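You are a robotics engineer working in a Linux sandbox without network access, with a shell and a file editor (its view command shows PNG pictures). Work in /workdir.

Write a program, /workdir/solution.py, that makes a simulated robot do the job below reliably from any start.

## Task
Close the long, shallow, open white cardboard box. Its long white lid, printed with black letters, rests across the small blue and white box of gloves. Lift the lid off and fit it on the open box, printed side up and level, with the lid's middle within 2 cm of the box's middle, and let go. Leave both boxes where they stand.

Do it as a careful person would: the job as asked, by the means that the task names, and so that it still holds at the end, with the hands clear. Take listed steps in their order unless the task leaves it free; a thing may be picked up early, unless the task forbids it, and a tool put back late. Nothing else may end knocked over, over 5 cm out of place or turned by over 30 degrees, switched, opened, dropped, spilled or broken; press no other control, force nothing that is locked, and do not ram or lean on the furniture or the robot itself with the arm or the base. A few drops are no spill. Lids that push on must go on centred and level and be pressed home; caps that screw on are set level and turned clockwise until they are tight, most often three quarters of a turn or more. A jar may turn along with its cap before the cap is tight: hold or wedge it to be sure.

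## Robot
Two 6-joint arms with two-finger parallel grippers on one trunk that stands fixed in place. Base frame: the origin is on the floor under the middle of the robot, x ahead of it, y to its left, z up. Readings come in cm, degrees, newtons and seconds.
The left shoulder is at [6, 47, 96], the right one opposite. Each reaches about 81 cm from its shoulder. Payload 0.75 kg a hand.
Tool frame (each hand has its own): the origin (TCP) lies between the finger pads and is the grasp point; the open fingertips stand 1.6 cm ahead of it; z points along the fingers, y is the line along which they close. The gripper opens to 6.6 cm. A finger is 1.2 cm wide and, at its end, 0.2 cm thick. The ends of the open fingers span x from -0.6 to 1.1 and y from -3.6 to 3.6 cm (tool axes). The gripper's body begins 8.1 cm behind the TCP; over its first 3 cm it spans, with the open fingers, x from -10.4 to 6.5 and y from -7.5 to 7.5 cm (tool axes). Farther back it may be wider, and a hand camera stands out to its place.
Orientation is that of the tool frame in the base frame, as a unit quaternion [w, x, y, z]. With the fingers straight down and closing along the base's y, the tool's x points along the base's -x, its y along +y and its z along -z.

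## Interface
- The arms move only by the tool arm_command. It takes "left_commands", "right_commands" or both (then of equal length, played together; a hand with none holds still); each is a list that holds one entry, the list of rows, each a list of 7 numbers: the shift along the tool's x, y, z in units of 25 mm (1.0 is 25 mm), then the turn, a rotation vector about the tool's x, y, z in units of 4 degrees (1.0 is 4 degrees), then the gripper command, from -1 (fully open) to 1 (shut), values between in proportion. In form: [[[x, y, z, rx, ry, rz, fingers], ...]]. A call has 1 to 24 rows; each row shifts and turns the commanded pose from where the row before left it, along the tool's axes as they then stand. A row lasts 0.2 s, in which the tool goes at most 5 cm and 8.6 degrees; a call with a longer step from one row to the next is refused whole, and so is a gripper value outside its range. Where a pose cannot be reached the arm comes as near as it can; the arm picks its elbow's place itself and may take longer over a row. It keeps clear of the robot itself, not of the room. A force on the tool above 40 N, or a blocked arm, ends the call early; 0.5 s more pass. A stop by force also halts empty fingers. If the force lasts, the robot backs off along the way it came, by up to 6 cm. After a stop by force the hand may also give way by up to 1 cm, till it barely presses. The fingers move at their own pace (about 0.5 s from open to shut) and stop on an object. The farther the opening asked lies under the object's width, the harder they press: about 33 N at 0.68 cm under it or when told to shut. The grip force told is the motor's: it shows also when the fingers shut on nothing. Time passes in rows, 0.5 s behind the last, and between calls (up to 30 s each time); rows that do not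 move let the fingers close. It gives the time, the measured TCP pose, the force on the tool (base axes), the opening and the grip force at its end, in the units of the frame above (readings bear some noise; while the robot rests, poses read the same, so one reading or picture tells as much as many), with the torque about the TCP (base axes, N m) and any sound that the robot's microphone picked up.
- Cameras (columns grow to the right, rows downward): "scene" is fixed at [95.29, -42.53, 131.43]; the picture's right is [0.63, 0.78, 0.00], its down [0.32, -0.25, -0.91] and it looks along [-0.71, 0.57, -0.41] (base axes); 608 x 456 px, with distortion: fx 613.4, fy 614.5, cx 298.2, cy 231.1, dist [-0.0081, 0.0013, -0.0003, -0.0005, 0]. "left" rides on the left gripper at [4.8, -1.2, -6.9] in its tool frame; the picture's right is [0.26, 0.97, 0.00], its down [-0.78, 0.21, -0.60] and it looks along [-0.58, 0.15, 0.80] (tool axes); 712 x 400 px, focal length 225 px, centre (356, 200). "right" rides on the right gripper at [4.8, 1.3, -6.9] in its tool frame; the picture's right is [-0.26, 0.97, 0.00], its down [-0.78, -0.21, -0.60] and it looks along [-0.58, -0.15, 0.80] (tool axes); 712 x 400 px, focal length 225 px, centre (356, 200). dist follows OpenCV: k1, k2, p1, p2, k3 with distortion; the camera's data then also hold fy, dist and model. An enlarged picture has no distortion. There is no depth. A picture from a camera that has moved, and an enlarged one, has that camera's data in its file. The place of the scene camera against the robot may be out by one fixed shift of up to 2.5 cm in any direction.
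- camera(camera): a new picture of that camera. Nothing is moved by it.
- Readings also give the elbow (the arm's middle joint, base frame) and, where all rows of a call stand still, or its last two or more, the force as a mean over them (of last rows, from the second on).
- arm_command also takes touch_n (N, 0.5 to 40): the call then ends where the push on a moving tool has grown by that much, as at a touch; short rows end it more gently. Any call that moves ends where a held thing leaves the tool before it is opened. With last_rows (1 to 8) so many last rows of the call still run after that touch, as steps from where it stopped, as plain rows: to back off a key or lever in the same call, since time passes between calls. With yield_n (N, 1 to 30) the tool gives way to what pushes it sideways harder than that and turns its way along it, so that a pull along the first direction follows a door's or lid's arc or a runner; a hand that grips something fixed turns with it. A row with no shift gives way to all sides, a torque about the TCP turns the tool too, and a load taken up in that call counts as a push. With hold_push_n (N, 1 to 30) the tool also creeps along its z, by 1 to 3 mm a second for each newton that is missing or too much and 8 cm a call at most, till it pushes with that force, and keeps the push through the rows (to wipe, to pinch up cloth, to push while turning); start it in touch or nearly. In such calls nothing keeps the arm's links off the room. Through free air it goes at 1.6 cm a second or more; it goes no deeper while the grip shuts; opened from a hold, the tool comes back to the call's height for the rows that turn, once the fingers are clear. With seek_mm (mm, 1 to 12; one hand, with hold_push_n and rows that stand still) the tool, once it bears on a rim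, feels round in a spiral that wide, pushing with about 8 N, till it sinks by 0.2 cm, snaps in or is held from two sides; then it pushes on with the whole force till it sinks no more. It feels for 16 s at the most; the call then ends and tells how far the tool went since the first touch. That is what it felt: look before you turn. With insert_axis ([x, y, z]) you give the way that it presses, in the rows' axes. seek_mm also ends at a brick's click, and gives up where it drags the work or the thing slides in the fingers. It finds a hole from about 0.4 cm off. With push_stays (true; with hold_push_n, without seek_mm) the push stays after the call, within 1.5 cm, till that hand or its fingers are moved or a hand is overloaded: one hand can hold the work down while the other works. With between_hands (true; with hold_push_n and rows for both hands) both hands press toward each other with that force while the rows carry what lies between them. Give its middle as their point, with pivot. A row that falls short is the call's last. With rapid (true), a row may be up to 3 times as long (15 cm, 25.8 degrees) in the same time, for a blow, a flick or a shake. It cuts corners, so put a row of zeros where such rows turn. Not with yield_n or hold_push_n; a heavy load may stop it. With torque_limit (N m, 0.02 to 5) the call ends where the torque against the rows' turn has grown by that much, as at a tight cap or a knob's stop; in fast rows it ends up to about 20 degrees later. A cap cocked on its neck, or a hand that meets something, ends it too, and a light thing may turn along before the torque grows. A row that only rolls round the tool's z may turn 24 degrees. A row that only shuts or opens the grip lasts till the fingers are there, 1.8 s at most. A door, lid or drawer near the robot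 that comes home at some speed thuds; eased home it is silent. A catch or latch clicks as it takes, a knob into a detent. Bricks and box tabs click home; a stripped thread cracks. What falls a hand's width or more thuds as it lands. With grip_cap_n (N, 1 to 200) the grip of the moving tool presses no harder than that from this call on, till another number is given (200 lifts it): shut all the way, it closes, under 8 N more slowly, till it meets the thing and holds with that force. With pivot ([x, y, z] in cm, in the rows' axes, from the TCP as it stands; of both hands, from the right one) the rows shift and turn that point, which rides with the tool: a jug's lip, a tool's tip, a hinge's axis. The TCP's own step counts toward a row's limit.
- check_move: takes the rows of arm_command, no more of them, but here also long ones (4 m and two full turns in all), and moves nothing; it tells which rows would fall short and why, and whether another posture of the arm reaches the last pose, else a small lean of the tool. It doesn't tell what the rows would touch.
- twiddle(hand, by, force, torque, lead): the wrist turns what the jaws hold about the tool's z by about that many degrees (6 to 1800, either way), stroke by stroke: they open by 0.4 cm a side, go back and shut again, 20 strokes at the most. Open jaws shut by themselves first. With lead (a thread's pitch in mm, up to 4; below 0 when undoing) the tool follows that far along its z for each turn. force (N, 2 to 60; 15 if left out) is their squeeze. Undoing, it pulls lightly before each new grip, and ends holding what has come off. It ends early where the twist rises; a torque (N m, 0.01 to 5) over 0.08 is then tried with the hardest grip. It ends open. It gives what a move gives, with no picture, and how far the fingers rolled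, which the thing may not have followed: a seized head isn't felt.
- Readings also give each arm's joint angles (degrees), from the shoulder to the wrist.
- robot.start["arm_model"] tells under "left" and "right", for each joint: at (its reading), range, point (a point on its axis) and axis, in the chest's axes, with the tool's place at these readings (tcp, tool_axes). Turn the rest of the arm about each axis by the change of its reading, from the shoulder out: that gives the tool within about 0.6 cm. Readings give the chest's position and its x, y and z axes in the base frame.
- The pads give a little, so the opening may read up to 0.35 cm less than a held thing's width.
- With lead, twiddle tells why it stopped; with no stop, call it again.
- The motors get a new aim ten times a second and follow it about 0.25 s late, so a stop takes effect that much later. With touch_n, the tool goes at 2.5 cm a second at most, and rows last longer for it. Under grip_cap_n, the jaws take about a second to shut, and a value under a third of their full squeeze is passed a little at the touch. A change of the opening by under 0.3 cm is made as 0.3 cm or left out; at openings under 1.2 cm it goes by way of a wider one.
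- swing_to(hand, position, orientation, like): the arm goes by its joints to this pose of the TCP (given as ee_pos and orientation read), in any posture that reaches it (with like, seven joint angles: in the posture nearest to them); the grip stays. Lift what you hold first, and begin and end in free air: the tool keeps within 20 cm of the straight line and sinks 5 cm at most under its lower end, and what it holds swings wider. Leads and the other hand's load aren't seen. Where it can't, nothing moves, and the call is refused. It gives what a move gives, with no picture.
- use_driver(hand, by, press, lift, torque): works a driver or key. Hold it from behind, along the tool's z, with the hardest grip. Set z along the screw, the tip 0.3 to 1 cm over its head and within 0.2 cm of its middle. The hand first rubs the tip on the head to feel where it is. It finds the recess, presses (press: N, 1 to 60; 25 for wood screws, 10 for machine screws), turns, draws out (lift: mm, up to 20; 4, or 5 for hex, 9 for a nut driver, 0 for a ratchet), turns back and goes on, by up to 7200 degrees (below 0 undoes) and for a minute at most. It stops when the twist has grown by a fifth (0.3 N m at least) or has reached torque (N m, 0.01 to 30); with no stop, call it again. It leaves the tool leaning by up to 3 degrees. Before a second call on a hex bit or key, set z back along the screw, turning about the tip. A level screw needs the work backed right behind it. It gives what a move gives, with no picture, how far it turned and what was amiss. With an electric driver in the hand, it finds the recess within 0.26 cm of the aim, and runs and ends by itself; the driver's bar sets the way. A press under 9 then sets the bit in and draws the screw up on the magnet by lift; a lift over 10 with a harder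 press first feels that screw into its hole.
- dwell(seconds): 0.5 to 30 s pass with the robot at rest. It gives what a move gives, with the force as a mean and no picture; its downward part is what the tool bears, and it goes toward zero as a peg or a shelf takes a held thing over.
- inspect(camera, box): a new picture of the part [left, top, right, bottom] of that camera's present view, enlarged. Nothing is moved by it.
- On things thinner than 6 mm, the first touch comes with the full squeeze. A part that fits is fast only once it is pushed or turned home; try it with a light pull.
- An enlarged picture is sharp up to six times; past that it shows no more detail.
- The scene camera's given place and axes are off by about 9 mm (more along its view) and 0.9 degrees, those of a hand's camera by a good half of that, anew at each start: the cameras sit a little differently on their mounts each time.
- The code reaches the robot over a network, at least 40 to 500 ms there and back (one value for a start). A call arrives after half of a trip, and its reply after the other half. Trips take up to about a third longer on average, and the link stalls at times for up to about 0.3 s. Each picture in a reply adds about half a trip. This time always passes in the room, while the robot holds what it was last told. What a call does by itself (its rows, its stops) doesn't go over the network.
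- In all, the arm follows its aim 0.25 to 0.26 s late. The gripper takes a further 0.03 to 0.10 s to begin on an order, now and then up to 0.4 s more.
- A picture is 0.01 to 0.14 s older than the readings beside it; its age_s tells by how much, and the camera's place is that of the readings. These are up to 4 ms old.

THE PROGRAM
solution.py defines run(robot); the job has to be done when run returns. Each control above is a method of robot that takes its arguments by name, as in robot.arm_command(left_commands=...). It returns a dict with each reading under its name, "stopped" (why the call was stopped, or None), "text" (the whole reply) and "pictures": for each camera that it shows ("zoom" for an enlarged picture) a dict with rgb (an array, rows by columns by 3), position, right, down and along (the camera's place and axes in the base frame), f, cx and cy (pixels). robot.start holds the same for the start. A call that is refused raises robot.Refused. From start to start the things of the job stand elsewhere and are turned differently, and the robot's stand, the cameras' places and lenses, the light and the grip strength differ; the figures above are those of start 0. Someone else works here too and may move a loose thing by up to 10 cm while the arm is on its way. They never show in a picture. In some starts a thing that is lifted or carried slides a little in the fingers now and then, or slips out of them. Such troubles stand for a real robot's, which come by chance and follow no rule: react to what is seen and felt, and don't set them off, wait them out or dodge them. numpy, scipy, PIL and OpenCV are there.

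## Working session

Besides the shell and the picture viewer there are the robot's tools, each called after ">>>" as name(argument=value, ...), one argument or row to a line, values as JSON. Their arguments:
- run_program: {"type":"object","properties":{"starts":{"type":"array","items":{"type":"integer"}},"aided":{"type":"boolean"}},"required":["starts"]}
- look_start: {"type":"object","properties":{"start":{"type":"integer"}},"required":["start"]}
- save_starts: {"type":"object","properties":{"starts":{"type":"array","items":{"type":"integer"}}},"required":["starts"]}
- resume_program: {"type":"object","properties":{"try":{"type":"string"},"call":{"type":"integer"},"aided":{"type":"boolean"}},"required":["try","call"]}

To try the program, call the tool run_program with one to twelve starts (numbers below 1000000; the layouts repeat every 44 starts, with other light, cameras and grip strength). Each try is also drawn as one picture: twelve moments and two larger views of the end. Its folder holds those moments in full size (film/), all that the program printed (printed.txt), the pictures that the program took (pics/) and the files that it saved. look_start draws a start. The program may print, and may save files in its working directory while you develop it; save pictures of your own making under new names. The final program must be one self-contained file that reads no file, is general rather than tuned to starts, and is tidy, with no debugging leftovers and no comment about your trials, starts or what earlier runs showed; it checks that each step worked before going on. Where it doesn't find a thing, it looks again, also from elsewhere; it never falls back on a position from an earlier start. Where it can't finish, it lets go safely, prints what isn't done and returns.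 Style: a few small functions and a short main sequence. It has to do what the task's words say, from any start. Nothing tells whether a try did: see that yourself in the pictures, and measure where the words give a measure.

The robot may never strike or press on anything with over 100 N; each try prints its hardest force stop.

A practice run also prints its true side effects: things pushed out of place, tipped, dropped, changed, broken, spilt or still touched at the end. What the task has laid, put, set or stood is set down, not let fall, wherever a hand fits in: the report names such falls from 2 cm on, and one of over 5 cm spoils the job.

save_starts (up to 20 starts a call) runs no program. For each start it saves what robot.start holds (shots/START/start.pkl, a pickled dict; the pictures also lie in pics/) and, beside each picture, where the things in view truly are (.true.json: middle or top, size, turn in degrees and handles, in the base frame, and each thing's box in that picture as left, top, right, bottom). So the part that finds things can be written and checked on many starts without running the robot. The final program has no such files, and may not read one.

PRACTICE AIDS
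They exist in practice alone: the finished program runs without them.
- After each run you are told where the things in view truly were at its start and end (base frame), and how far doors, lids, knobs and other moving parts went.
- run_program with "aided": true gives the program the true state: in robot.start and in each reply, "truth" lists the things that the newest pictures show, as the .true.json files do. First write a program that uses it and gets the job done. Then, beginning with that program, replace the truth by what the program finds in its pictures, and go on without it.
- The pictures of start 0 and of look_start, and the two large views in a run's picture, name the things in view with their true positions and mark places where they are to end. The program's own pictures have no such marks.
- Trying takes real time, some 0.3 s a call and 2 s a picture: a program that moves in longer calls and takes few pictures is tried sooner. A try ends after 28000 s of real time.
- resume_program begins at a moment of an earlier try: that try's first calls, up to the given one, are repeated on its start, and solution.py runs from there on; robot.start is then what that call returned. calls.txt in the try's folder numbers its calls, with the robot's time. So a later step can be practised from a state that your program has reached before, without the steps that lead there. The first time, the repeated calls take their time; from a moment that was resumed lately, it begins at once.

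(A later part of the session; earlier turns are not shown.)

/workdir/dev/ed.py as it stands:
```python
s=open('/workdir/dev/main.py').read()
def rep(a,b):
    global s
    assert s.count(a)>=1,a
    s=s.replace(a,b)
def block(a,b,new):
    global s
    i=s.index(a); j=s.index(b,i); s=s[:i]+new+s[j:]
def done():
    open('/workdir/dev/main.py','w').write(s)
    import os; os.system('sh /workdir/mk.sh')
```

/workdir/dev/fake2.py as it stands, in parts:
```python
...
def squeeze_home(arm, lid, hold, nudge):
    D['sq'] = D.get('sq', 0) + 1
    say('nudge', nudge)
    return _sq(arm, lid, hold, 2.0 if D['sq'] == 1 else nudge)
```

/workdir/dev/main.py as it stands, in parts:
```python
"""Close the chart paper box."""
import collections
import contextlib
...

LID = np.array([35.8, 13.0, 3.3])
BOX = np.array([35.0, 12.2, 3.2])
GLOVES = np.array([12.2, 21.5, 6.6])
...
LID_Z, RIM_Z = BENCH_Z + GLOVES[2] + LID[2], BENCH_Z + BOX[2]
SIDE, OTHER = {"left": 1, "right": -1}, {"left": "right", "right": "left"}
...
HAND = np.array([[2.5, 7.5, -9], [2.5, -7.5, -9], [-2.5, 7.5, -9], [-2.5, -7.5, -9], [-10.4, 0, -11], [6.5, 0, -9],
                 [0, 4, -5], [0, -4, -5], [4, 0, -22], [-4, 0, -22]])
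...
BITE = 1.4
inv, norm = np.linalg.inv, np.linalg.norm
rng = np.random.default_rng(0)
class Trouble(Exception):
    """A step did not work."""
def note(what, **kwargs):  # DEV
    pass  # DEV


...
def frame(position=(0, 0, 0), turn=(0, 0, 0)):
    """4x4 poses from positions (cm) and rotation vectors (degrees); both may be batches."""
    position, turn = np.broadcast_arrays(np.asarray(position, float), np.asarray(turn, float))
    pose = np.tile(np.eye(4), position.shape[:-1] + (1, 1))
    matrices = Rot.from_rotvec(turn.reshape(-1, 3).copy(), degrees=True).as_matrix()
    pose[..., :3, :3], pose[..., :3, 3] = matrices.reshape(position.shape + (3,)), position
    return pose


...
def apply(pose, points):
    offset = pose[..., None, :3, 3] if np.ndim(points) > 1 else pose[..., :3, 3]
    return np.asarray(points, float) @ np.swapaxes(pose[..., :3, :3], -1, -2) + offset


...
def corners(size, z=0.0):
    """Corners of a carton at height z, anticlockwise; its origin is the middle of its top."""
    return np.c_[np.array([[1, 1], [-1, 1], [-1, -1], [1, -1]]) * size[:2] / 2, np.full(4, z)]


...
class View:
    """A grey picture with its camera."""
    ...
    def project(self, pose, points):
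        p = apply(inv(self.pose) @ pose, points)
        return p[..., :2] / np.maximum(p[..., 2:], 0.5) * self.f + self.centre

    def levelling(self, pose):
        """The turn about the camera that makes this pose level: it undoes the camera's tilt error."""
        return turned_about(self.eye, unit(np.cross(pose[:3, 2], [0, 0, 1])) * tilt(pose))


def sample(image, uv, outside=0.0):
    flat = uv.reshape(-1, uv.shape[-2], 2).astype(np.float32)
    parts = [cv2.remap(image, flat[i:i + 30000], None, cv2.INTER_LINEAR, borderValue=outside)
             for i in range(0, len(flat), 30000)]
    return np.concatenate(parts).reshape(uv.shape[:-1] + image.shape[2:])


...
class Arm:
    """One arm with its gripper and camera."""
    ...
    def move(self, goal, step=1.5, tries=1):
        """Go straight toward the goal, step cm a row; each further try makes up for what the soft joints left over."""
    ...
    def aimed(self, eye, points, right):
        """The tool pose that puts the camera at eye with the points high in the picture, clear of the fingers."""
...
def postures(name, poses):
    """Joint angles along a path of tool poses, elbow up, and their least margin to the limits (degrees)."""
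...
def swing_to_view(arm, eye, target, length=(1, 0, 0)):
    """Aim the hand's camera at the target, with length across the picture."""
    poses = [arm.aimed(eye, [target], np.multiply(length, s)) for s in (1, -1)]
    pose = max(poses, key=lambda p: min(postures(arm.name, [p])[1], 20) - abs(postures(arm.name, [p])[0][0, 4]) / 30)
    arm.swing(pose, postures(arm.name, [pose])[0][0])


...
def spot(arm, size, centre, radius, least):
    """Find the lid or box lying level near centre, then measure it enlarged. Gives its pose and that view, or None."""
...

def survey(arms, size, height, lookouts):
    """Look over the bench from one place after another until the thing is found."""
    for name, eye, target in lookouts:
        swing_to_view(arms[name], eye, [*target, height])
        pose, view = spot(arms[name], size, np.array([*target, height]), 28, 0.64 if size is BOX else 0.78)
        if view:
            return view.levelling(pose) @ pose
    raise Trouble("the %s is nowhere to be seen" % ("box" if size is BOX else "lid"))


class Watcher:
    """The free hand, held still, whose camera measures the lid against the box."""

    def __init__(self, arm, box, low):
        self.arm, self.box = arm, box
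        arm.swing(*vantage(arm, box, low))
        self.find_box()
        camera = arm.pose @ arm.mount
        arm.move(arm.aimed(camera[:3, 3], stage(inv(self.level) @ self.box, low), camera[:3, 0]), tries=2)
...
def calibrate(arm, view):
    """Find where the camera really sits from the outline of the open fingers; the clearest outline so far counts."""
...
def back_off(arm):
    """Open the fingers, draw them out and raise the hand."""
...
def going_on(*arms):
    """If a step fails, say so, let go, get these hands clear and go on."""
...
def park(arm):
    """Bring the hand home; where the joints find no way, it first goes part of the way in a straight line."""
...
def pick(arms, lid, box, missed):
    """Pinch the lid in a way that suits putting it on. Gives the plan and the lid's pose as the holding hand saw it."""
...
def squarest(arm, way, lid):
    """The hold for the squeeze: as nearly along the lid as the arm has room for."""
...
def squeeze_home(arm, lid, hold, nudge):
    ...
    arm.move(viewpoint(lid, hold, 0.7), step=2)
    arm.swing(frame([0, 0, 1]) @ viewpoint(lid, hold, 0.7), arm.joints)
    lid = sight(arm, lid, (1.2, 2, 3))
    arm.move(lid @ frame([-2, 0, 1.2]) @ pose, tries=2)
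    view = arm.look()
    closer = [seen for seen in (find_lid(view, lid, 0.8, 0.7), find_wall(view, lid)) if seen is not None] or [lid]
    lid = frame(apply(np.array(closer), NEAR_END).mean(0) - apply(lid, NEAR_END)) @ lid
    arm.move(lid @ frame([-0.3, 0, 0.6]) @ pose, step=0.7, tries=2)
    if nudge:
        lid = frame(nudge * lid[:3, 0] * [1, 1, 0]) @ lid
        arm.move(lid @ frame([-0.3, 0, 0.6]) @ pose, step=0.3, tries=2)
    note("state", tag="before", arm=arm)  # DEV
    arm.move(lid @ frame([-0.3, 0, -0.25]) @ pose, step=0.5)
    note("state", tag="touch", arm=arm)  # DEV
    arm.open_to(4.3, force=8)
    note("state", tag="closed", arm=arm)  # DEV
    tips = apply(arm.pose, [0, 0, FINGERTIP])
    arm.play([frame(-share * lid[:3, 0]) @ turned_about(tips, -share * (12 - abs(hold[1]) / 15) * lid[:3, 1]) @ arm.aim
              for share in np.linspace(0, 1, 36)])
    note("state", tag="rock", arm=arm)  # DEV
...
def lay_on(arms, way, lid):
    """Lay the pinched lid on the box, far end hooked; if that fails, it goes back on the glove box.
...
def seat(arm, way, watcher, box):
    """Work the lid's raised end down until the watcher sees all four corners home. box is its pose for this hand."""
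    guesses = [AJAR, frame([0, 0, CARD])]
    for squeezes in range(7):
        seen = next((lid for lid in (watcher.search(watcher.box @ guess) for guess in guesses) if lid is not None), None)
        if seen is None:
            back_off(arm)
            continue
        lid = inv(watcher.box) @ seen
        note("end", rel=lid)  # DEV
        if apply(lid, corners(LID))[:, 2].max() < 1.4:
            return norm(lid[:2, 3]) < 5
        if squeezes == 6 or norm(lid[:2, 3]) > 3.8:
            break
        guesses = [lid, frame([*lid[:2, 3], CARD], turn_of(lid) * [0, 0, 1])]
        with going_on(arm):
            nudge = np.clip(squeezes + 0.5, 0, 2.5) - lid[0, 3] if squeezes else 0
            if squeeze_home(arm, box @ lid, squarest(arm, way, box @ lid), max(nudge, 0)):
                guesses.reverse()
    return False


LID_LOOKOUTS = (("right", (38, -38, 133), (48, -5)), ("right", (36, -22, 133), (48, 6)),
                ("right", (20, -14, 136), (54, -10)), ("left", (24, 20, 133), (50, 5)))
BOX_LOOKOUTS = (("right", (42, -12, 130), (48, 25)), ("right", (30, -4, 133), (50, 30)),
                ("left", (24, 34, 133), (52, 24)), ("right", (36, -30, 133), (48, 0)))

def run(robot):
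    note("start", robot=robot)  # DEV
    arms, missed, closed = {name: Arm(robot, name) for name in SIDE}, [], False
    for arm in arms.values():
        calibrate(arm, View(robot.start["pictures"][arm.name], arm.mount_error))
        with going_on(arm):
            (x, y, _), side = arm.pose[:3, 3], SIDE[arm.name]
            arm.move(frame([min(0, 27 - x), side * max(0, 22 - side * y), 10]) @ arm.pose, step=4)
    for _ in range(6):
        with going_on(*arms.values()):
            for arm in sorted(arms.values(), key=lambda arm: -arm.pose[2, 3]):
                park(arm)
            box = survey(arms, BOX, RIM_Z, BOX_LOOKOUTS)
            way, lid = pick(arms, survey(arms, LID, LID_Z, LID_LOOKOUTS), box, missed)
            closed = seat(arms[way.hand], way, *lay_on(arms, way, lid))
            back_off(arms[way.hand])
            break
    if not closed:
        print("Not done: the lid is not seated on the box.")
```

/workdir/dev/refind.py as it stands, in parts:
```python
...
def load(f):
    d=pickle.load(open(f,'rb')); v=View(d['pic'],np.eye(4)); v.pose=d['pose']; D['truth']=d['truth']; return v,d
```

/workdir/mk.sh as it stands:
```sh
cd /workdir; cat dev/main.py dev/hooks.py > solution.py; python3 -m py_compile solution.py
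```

View /workdir/tmp_s.png

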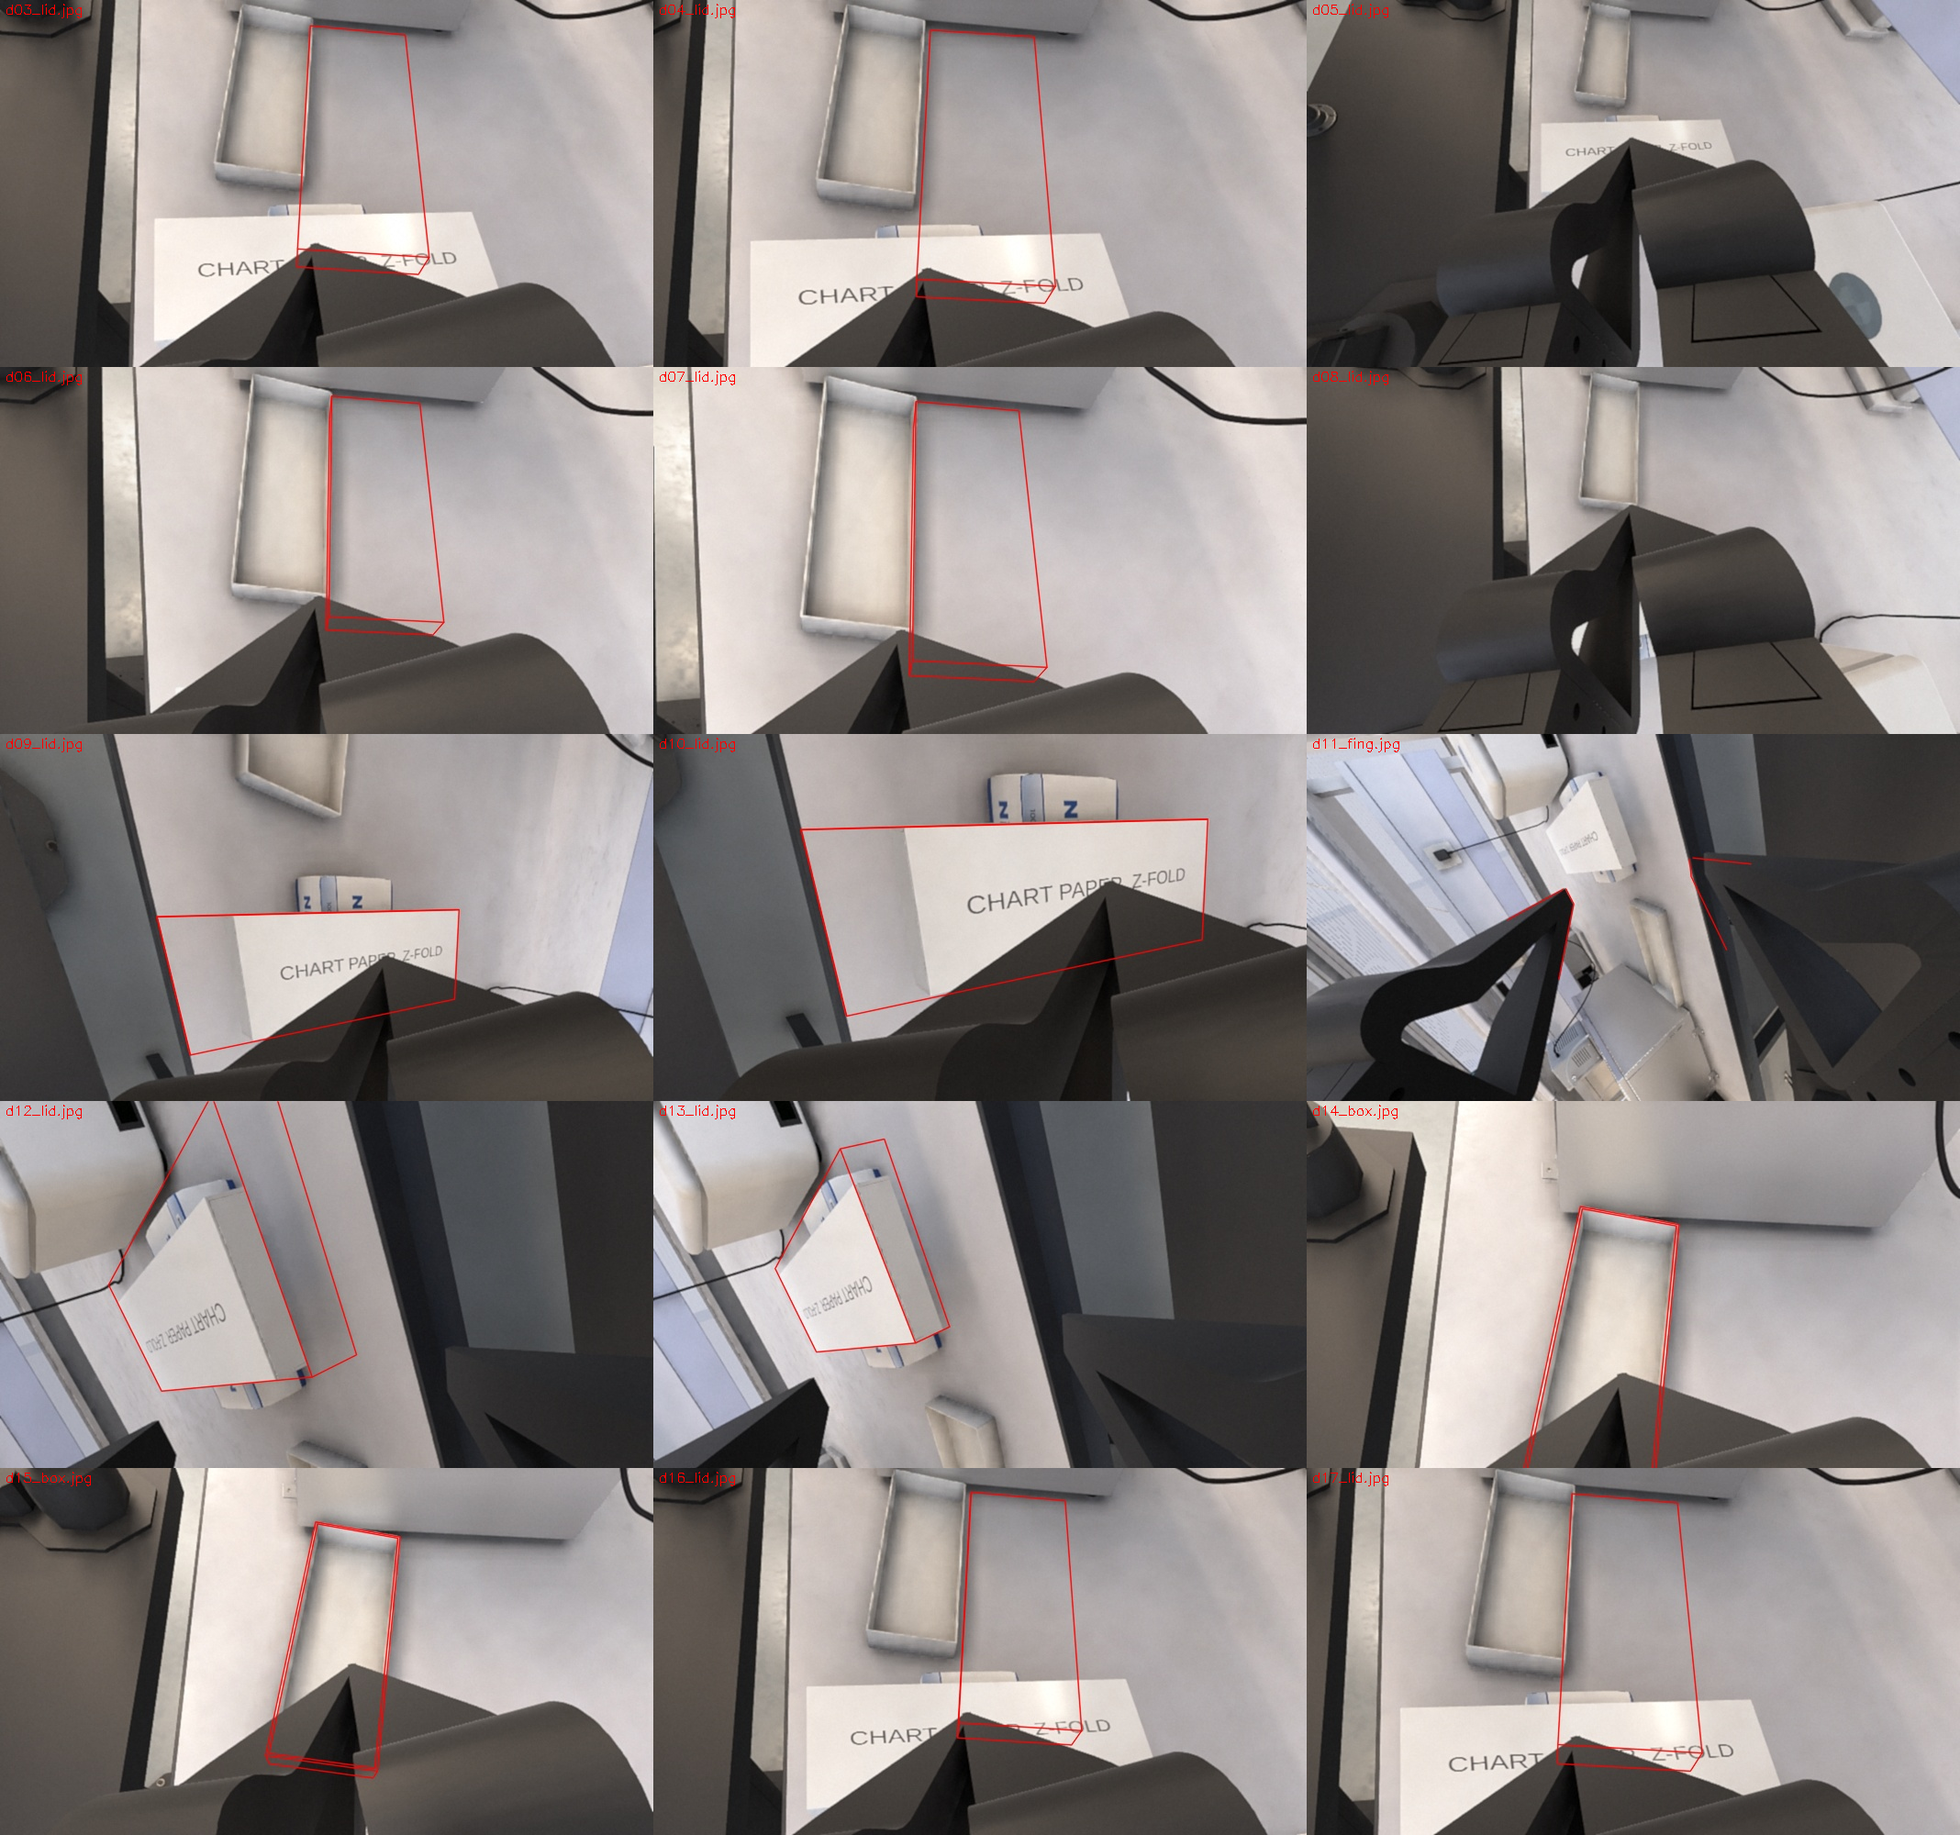

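```bash
cd /workdir; python3 - <<'E'
exec(open('/workdir/dev/ed.py').read())
block('def survey(','class Watcher','''def survey(arms, size, height, lookouts):
    """Look over the bench from one place after another, if need be until the thing shows whole, clear of the fingers."""
    found = []
    for name, eye, target in lookouts:
        with contextlib.suppress(arms[name].robot.Refused):
            swing_to_view(arms[name], eye, [*target, height])
            pose, view = spot(arms[name], size, np.array([*target, height]), 28, 0.64 if size is BOX else 0.78)
            if view:
                found.append(view.levelling(pose) @ pose)
                if sample(view.grey, view.project(pose, corners(size - 2))).min() > view.dark:
                    return found[-1]
    if not found:
        raise Trouble("the %s is nowhere to be seen" % ("box" if size is BOX else "lid"))
    return found[0]


''')
block('LID_LOOKOUTS =','BOX_LOOKOUTS =','''LID_LOOKOUTS = (("right", (38, -42, 133), (48, -12)), ("right", (36, -48, 133), (48, -24)),
                ("right", (36, -22, 133), (48, 6)), ("left", (24, 20, 133), (50, 5)))
''')
rep('''            nudge = np.clip(squeezes + 0.5, 0, 2.5) - lid[0, 3] if squeezes else 0
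            if squeeze_home(arm, box @ lid, squarest(arm, way, box @ lid), max(nudge, 0)):''','''            nudge = np.clip(min(squeezes + 0.2, 2.5) - lid[0, 3], 0.3, 2)
            if squeeze_home(arm, box @ lid, squarest(arm, way, box @ lid), nudge):''')
rep('''    if nudge:
        lid = frame(nudge * lid[:3, 0] * [1, 1, 0]) @ lid
        arm.move(lid @ frame([-0.3, 0, 0.6]) @ pose, step=0.3, tries=2)
''','''    lid = frame(nudge * lid[:3, 0] * [1, 1, 0]) @ lid
    arm.move(lid @ frame([-0.3, 0, 0.6]) @ pose, step=0.3, tries=2)
''')
done()
E
cat dev/refind.py | head -20; cat > /tmp/tl.py <<'E'
exec(open('/workdir/dev/refind.py').read())
import pickle,glob
f=sorted(glob.glob('/workdir/shots/*/start.pkl'))[0]
class R: start=pickle.load(open(f,'rb'))
arms={n:Arm(R,n) for n in SIDE}
for L,h in ((LID_LOOKOUTS,LID_Z),(BOX_LOOKOUTS,RIM_Z)):
  for name,eye,t in L:
    arm=arms[name]
    poses=[arm.aimed(eye,[[*t,h]],np.array([s,0,0])) for s in (1,-1)]
    pose=max(poses, key=lambda p: min(postures(arm.name, [p])[1], 20) - abs(postures(arm.name, [p])[0][0, 4]) / 30)
    print(name,eye,t,pose[:3,3].round(),postures(name,[pose])[0].round(),round(postures(name,[pose])[1]), apply(pose,HAND).min(0).round(),apply(pose,HAND).max(0).round())
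E
python3 /tmp/tl.py
```

```text
import sys,pickle,glob,time
exec(open('/workdir/dev/main.py').read()); exec(open('/workdir/dev/hooks.py').read()); last={}
def note(w,**k): last.update(k)
def load(f):
    d=pickle.load(open(f,'rb')); v=View(d['pic'],np.eye(4)); v.pose=d['pose']; D['truth']=d['truth']; return v,d
right (38, -42, 133) (48, -12) [ 40. -40. 125.] [[-16.  -7.   0.  77.  56. 102.  80.]] 24 [ 30. -59. 124.] [ 45. -43. 141.]
right (36, -48, 133) (48, -24) [ 38. -47. 125.] [[-27.  -7.   0.  75.  52. 108.  72.]] 18 [ 28. -65. 126.] [ 43. -48. 142.]
right (36, -22, 133) (48, 6) [ 38. -20. 125.] [[ 24.  -9.   0.  78.  37.  72. 105.]] 50 [ 28. -39. 124.] [ 43. -22. 141.]
left (24, 20, 133) (50, 5) [ 29.  21. 126.] [[ 56. -25.   0.  89. -12.  68. 135.]] 26 [ 15.  20. 126.] [ 30.  35. 142.]
right (42, -12, 130) (48, 25) [ 43.  -9. 122.] [[ 32.  12.   0.  60.  43.  71. 109.]] 27 [ 34. -29. 120.] [ 50. -13. 137.]
right (30, -4, 133) (50, 30) [ 33.  -2. 125.] [[ 57.   5.   0.  63.   7.  58. 138.]] 30 [ 22. -21. 125.] [ 37.  -4. 141.]
left (24, 34, 133) (52, 24) [ 28.  29. 128.] [[ 58. -17.   0.  70. -28. 104. -52.]] 22 [ 16.  19. 130.] [ 30.  36. 146.]
right (36, -30, 133) (48, 0) [ 38. -28. 125.] [[  9. -12.   0.  80.  43.  86.  95.]] 40 [ 28. -47. 125.] [ 43. -30. 142.]
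```

```bash
cd /workdir; python3 - <<'E'
exec(open('/workdir/dev/ed.py').read())
block('"""Close the chart paper box."""','import collections','''"""Close the chart paper box: take its lid off the glove box and fit it on.

The lid is wider than the gripper opens, so one hand pinches its end from above and below, while the other hand's
camera measures lid against box. The far end is hooked over the box, the near end is let down on the rim, and a light
squeeze draws it home. Both cartons are found by fitting their edges to the pictures of the hands' cameras.
Lengths are in cm and angles in degrees. Poses are 4x4 matrices; a carton's origin is the middle of its top.
"""
''')
block('LID = np.array','inv, norm =','''LID, BOX, GLOVES = np.array([35.8, 13.0, 3.3]), np.array([35.0, 12.2, 3.2]), np.array([12.2, 21.5, 6.6])
CARD = 0.3  # thickness of the cardboard
NEAR_END = LID * [-0.5, 0, -0.5]  # middle of the lid's wall that gets pinched
BITE = 1.4  # how far the fingers reach past that wall
BENCH_Z = 90.0
LID_Z, RIM_Z = BENCH_Z + GLOVES[2] + LID[2], BENCH_Z + BOX[2]
GLARE = 251  # grey value from which a pixel is overexposed

SIDE, OTHER = {"left": 1, "right": -1}, {"left": "right", "right": "left"}
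SHOULDER = {name: np.array([6, 47 * side, 96]) for name, side in SIDE.items()}
REACH, OPENING, FINGERTIP = 60.0, 6.6, 1.6
WRIST = np.array([0, 0, -19.97])  # in the tool frame, like the hand's outermost points below
HAND = np.array([[2.5, 7.5, -9], [2.5, -7.5, -9], [-2.5, 7.5, -9], [-2.5, -7.5, -9], [-10.4, 0, -11], [6.5, 0, -9],
                 [0, 4, -5], [0, -4, -5], [4, 0, -22], [-4, 0, -22]])

# Where to look over the bench from: (hand, camera's place, x and y of the spot looked at)
LID_LOOKOUTS = (("right", (38, -42, 133), (48, -12)), ("right", (36, -48, 133), (48, -24)),
                ("right", (36, -22, 133), (48, 6)), ("left", (24, 20, 133), (50, 5)))
BOX_LOOKOUTS = (("right", (42, -12, 130), (48, 25)), ("right", (30, -4, 133), (50, 30)),
                ("left", (24, 34, 133), (52, 24)), ("right", (36, -30, 133), (48, 0)))

''')
i=s.rindex('LID_LOOKOUTS = (("right"'); j=s.index('def run(robot)'); s=s[:i]+s[j:]
block('def run(robot)','    if not closed:','''def get_ready(arm):
    """Raise the hand clear of the bench, toward its own side."""
    calibrate(arm, View(arm.robot.start["pictures"][arm.name], arm.mount_error))
    (x, y, _), side = arm.pose[:3, 3], SIDE[arm.name]
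    with going_on(arm):
        arm.move(frame([min(0, 27 - x), side * max(0, 22 - side * y), 10]) @ arm.pose, step=4)


def run(robot):
    note("start", robot=robot)  # DEV
    arms, missed, closed = {name: Arm(robot, name) for name in SIDE}, [], False
    for arm in arms.values():
        get_ready(arm)
    for _ in range(6):
        with going_on(*arms.values()):
            for arm in sorted(arms.values(), key=lambda arm: -arm.pose[2, 3]):
                park(arm)
            box = survey(arms, BOX, RIM_Z, BOX_LOOKOUTS)
            lid = survey(arms, LID, LID_Z, LID_LOOKOUTS)
            way, lid = pick(arms, lid, box, missed)
            watcher, box = lay_on(arms, way, lid)
            closed = seat(arms[way.hand], way, watcher, box)
            back_off(arms[way.hand])
            break
''')
rep('''"""Corners of a carton at height z, anticlockwise; its origin is the middle of its top."""''','''"""Corners of a carton at height z, anticlockwise."""''')
rep('''"""4x4 poses from positions (cm) and rotation vectors (degrees); both may be batches."""''','''"""Poses from positions and rotation vectors; both may be batches."""''')
done()
E
awk 'length>120 && !/# DEV/ {print FNR": "$0}' dev/main.py
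```

```text
169:     Gives the steps' offsets and strengths, each piece's weight, its offset per change of pose, and the share in view."""
379:         """The lead that the command still lacks for waist, shoulder and elbow to start toward the goal against friction."""
388:         return np.linalg.multi_dot([turned_about(point, axis * angle) for point, axis, angle in zip(points, axes, lack)])
404:         self.move(next((goal for goal in goals if postures(self.name, [frame([0, 0, 2]) @ goal])[1] > 0), self.pose), step=3)
453:         joints = np.c_[-side * waist, lean - elbow_offset, 0 * x, bend + elbow_offset, -side * roll, pitch, -side * twist]
473:     return approach @ from_axes([tcp[0], -0.25 * camera_side, tcp[1]], [0, camera_side, 0], [0, 0, camera_side], [1, 0, 0])
483:     """Open fingers with one tip on top of the lid, the other against the box's wall below it; they close along the lid."""
485:     tips = frame([0, 0, LID[2] - OPENING * np.cos(np.radians(slope))]) @ at_wall((0, 0, camera_side), slope, (0, OPENING / 2))
493:     return frame([0, 0, 5 * far]) @ lid @ grasp @ frame(turn=[32 * far * camera_side, 0, 0]) @ frame([0, 0, -3.5 - 11 * far])
557:             total = cost + max(0, 25 - margin) ** 2 / 25 + (stretch / 6) ** 2 + norm(turn_of(inv(lid @ grasp) @ path[-2])) / 60
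565:     """Choose the lid's end, the hand and the pinch. Where that is cramped, the lid is swivelled on the glove box first."""
583:     return apply(box, np.vstack([corners(BOX, -BOX[2]), corners(LID, 4 + LID[2]), apply(beside_box(low), corners(LID))]))
624:     """Look over the bench from one place after another, if need be until the thing shows whole, clear of the fingers."""
651:         """Measure the box and the camera's tilt. Where the box was, a partial match will do: the lid may hide some of it."""
943:         seen = next((lid for lid in (watcher.search(watcher.box @ guess) for guess in guesses) if lid is not None), None)
```

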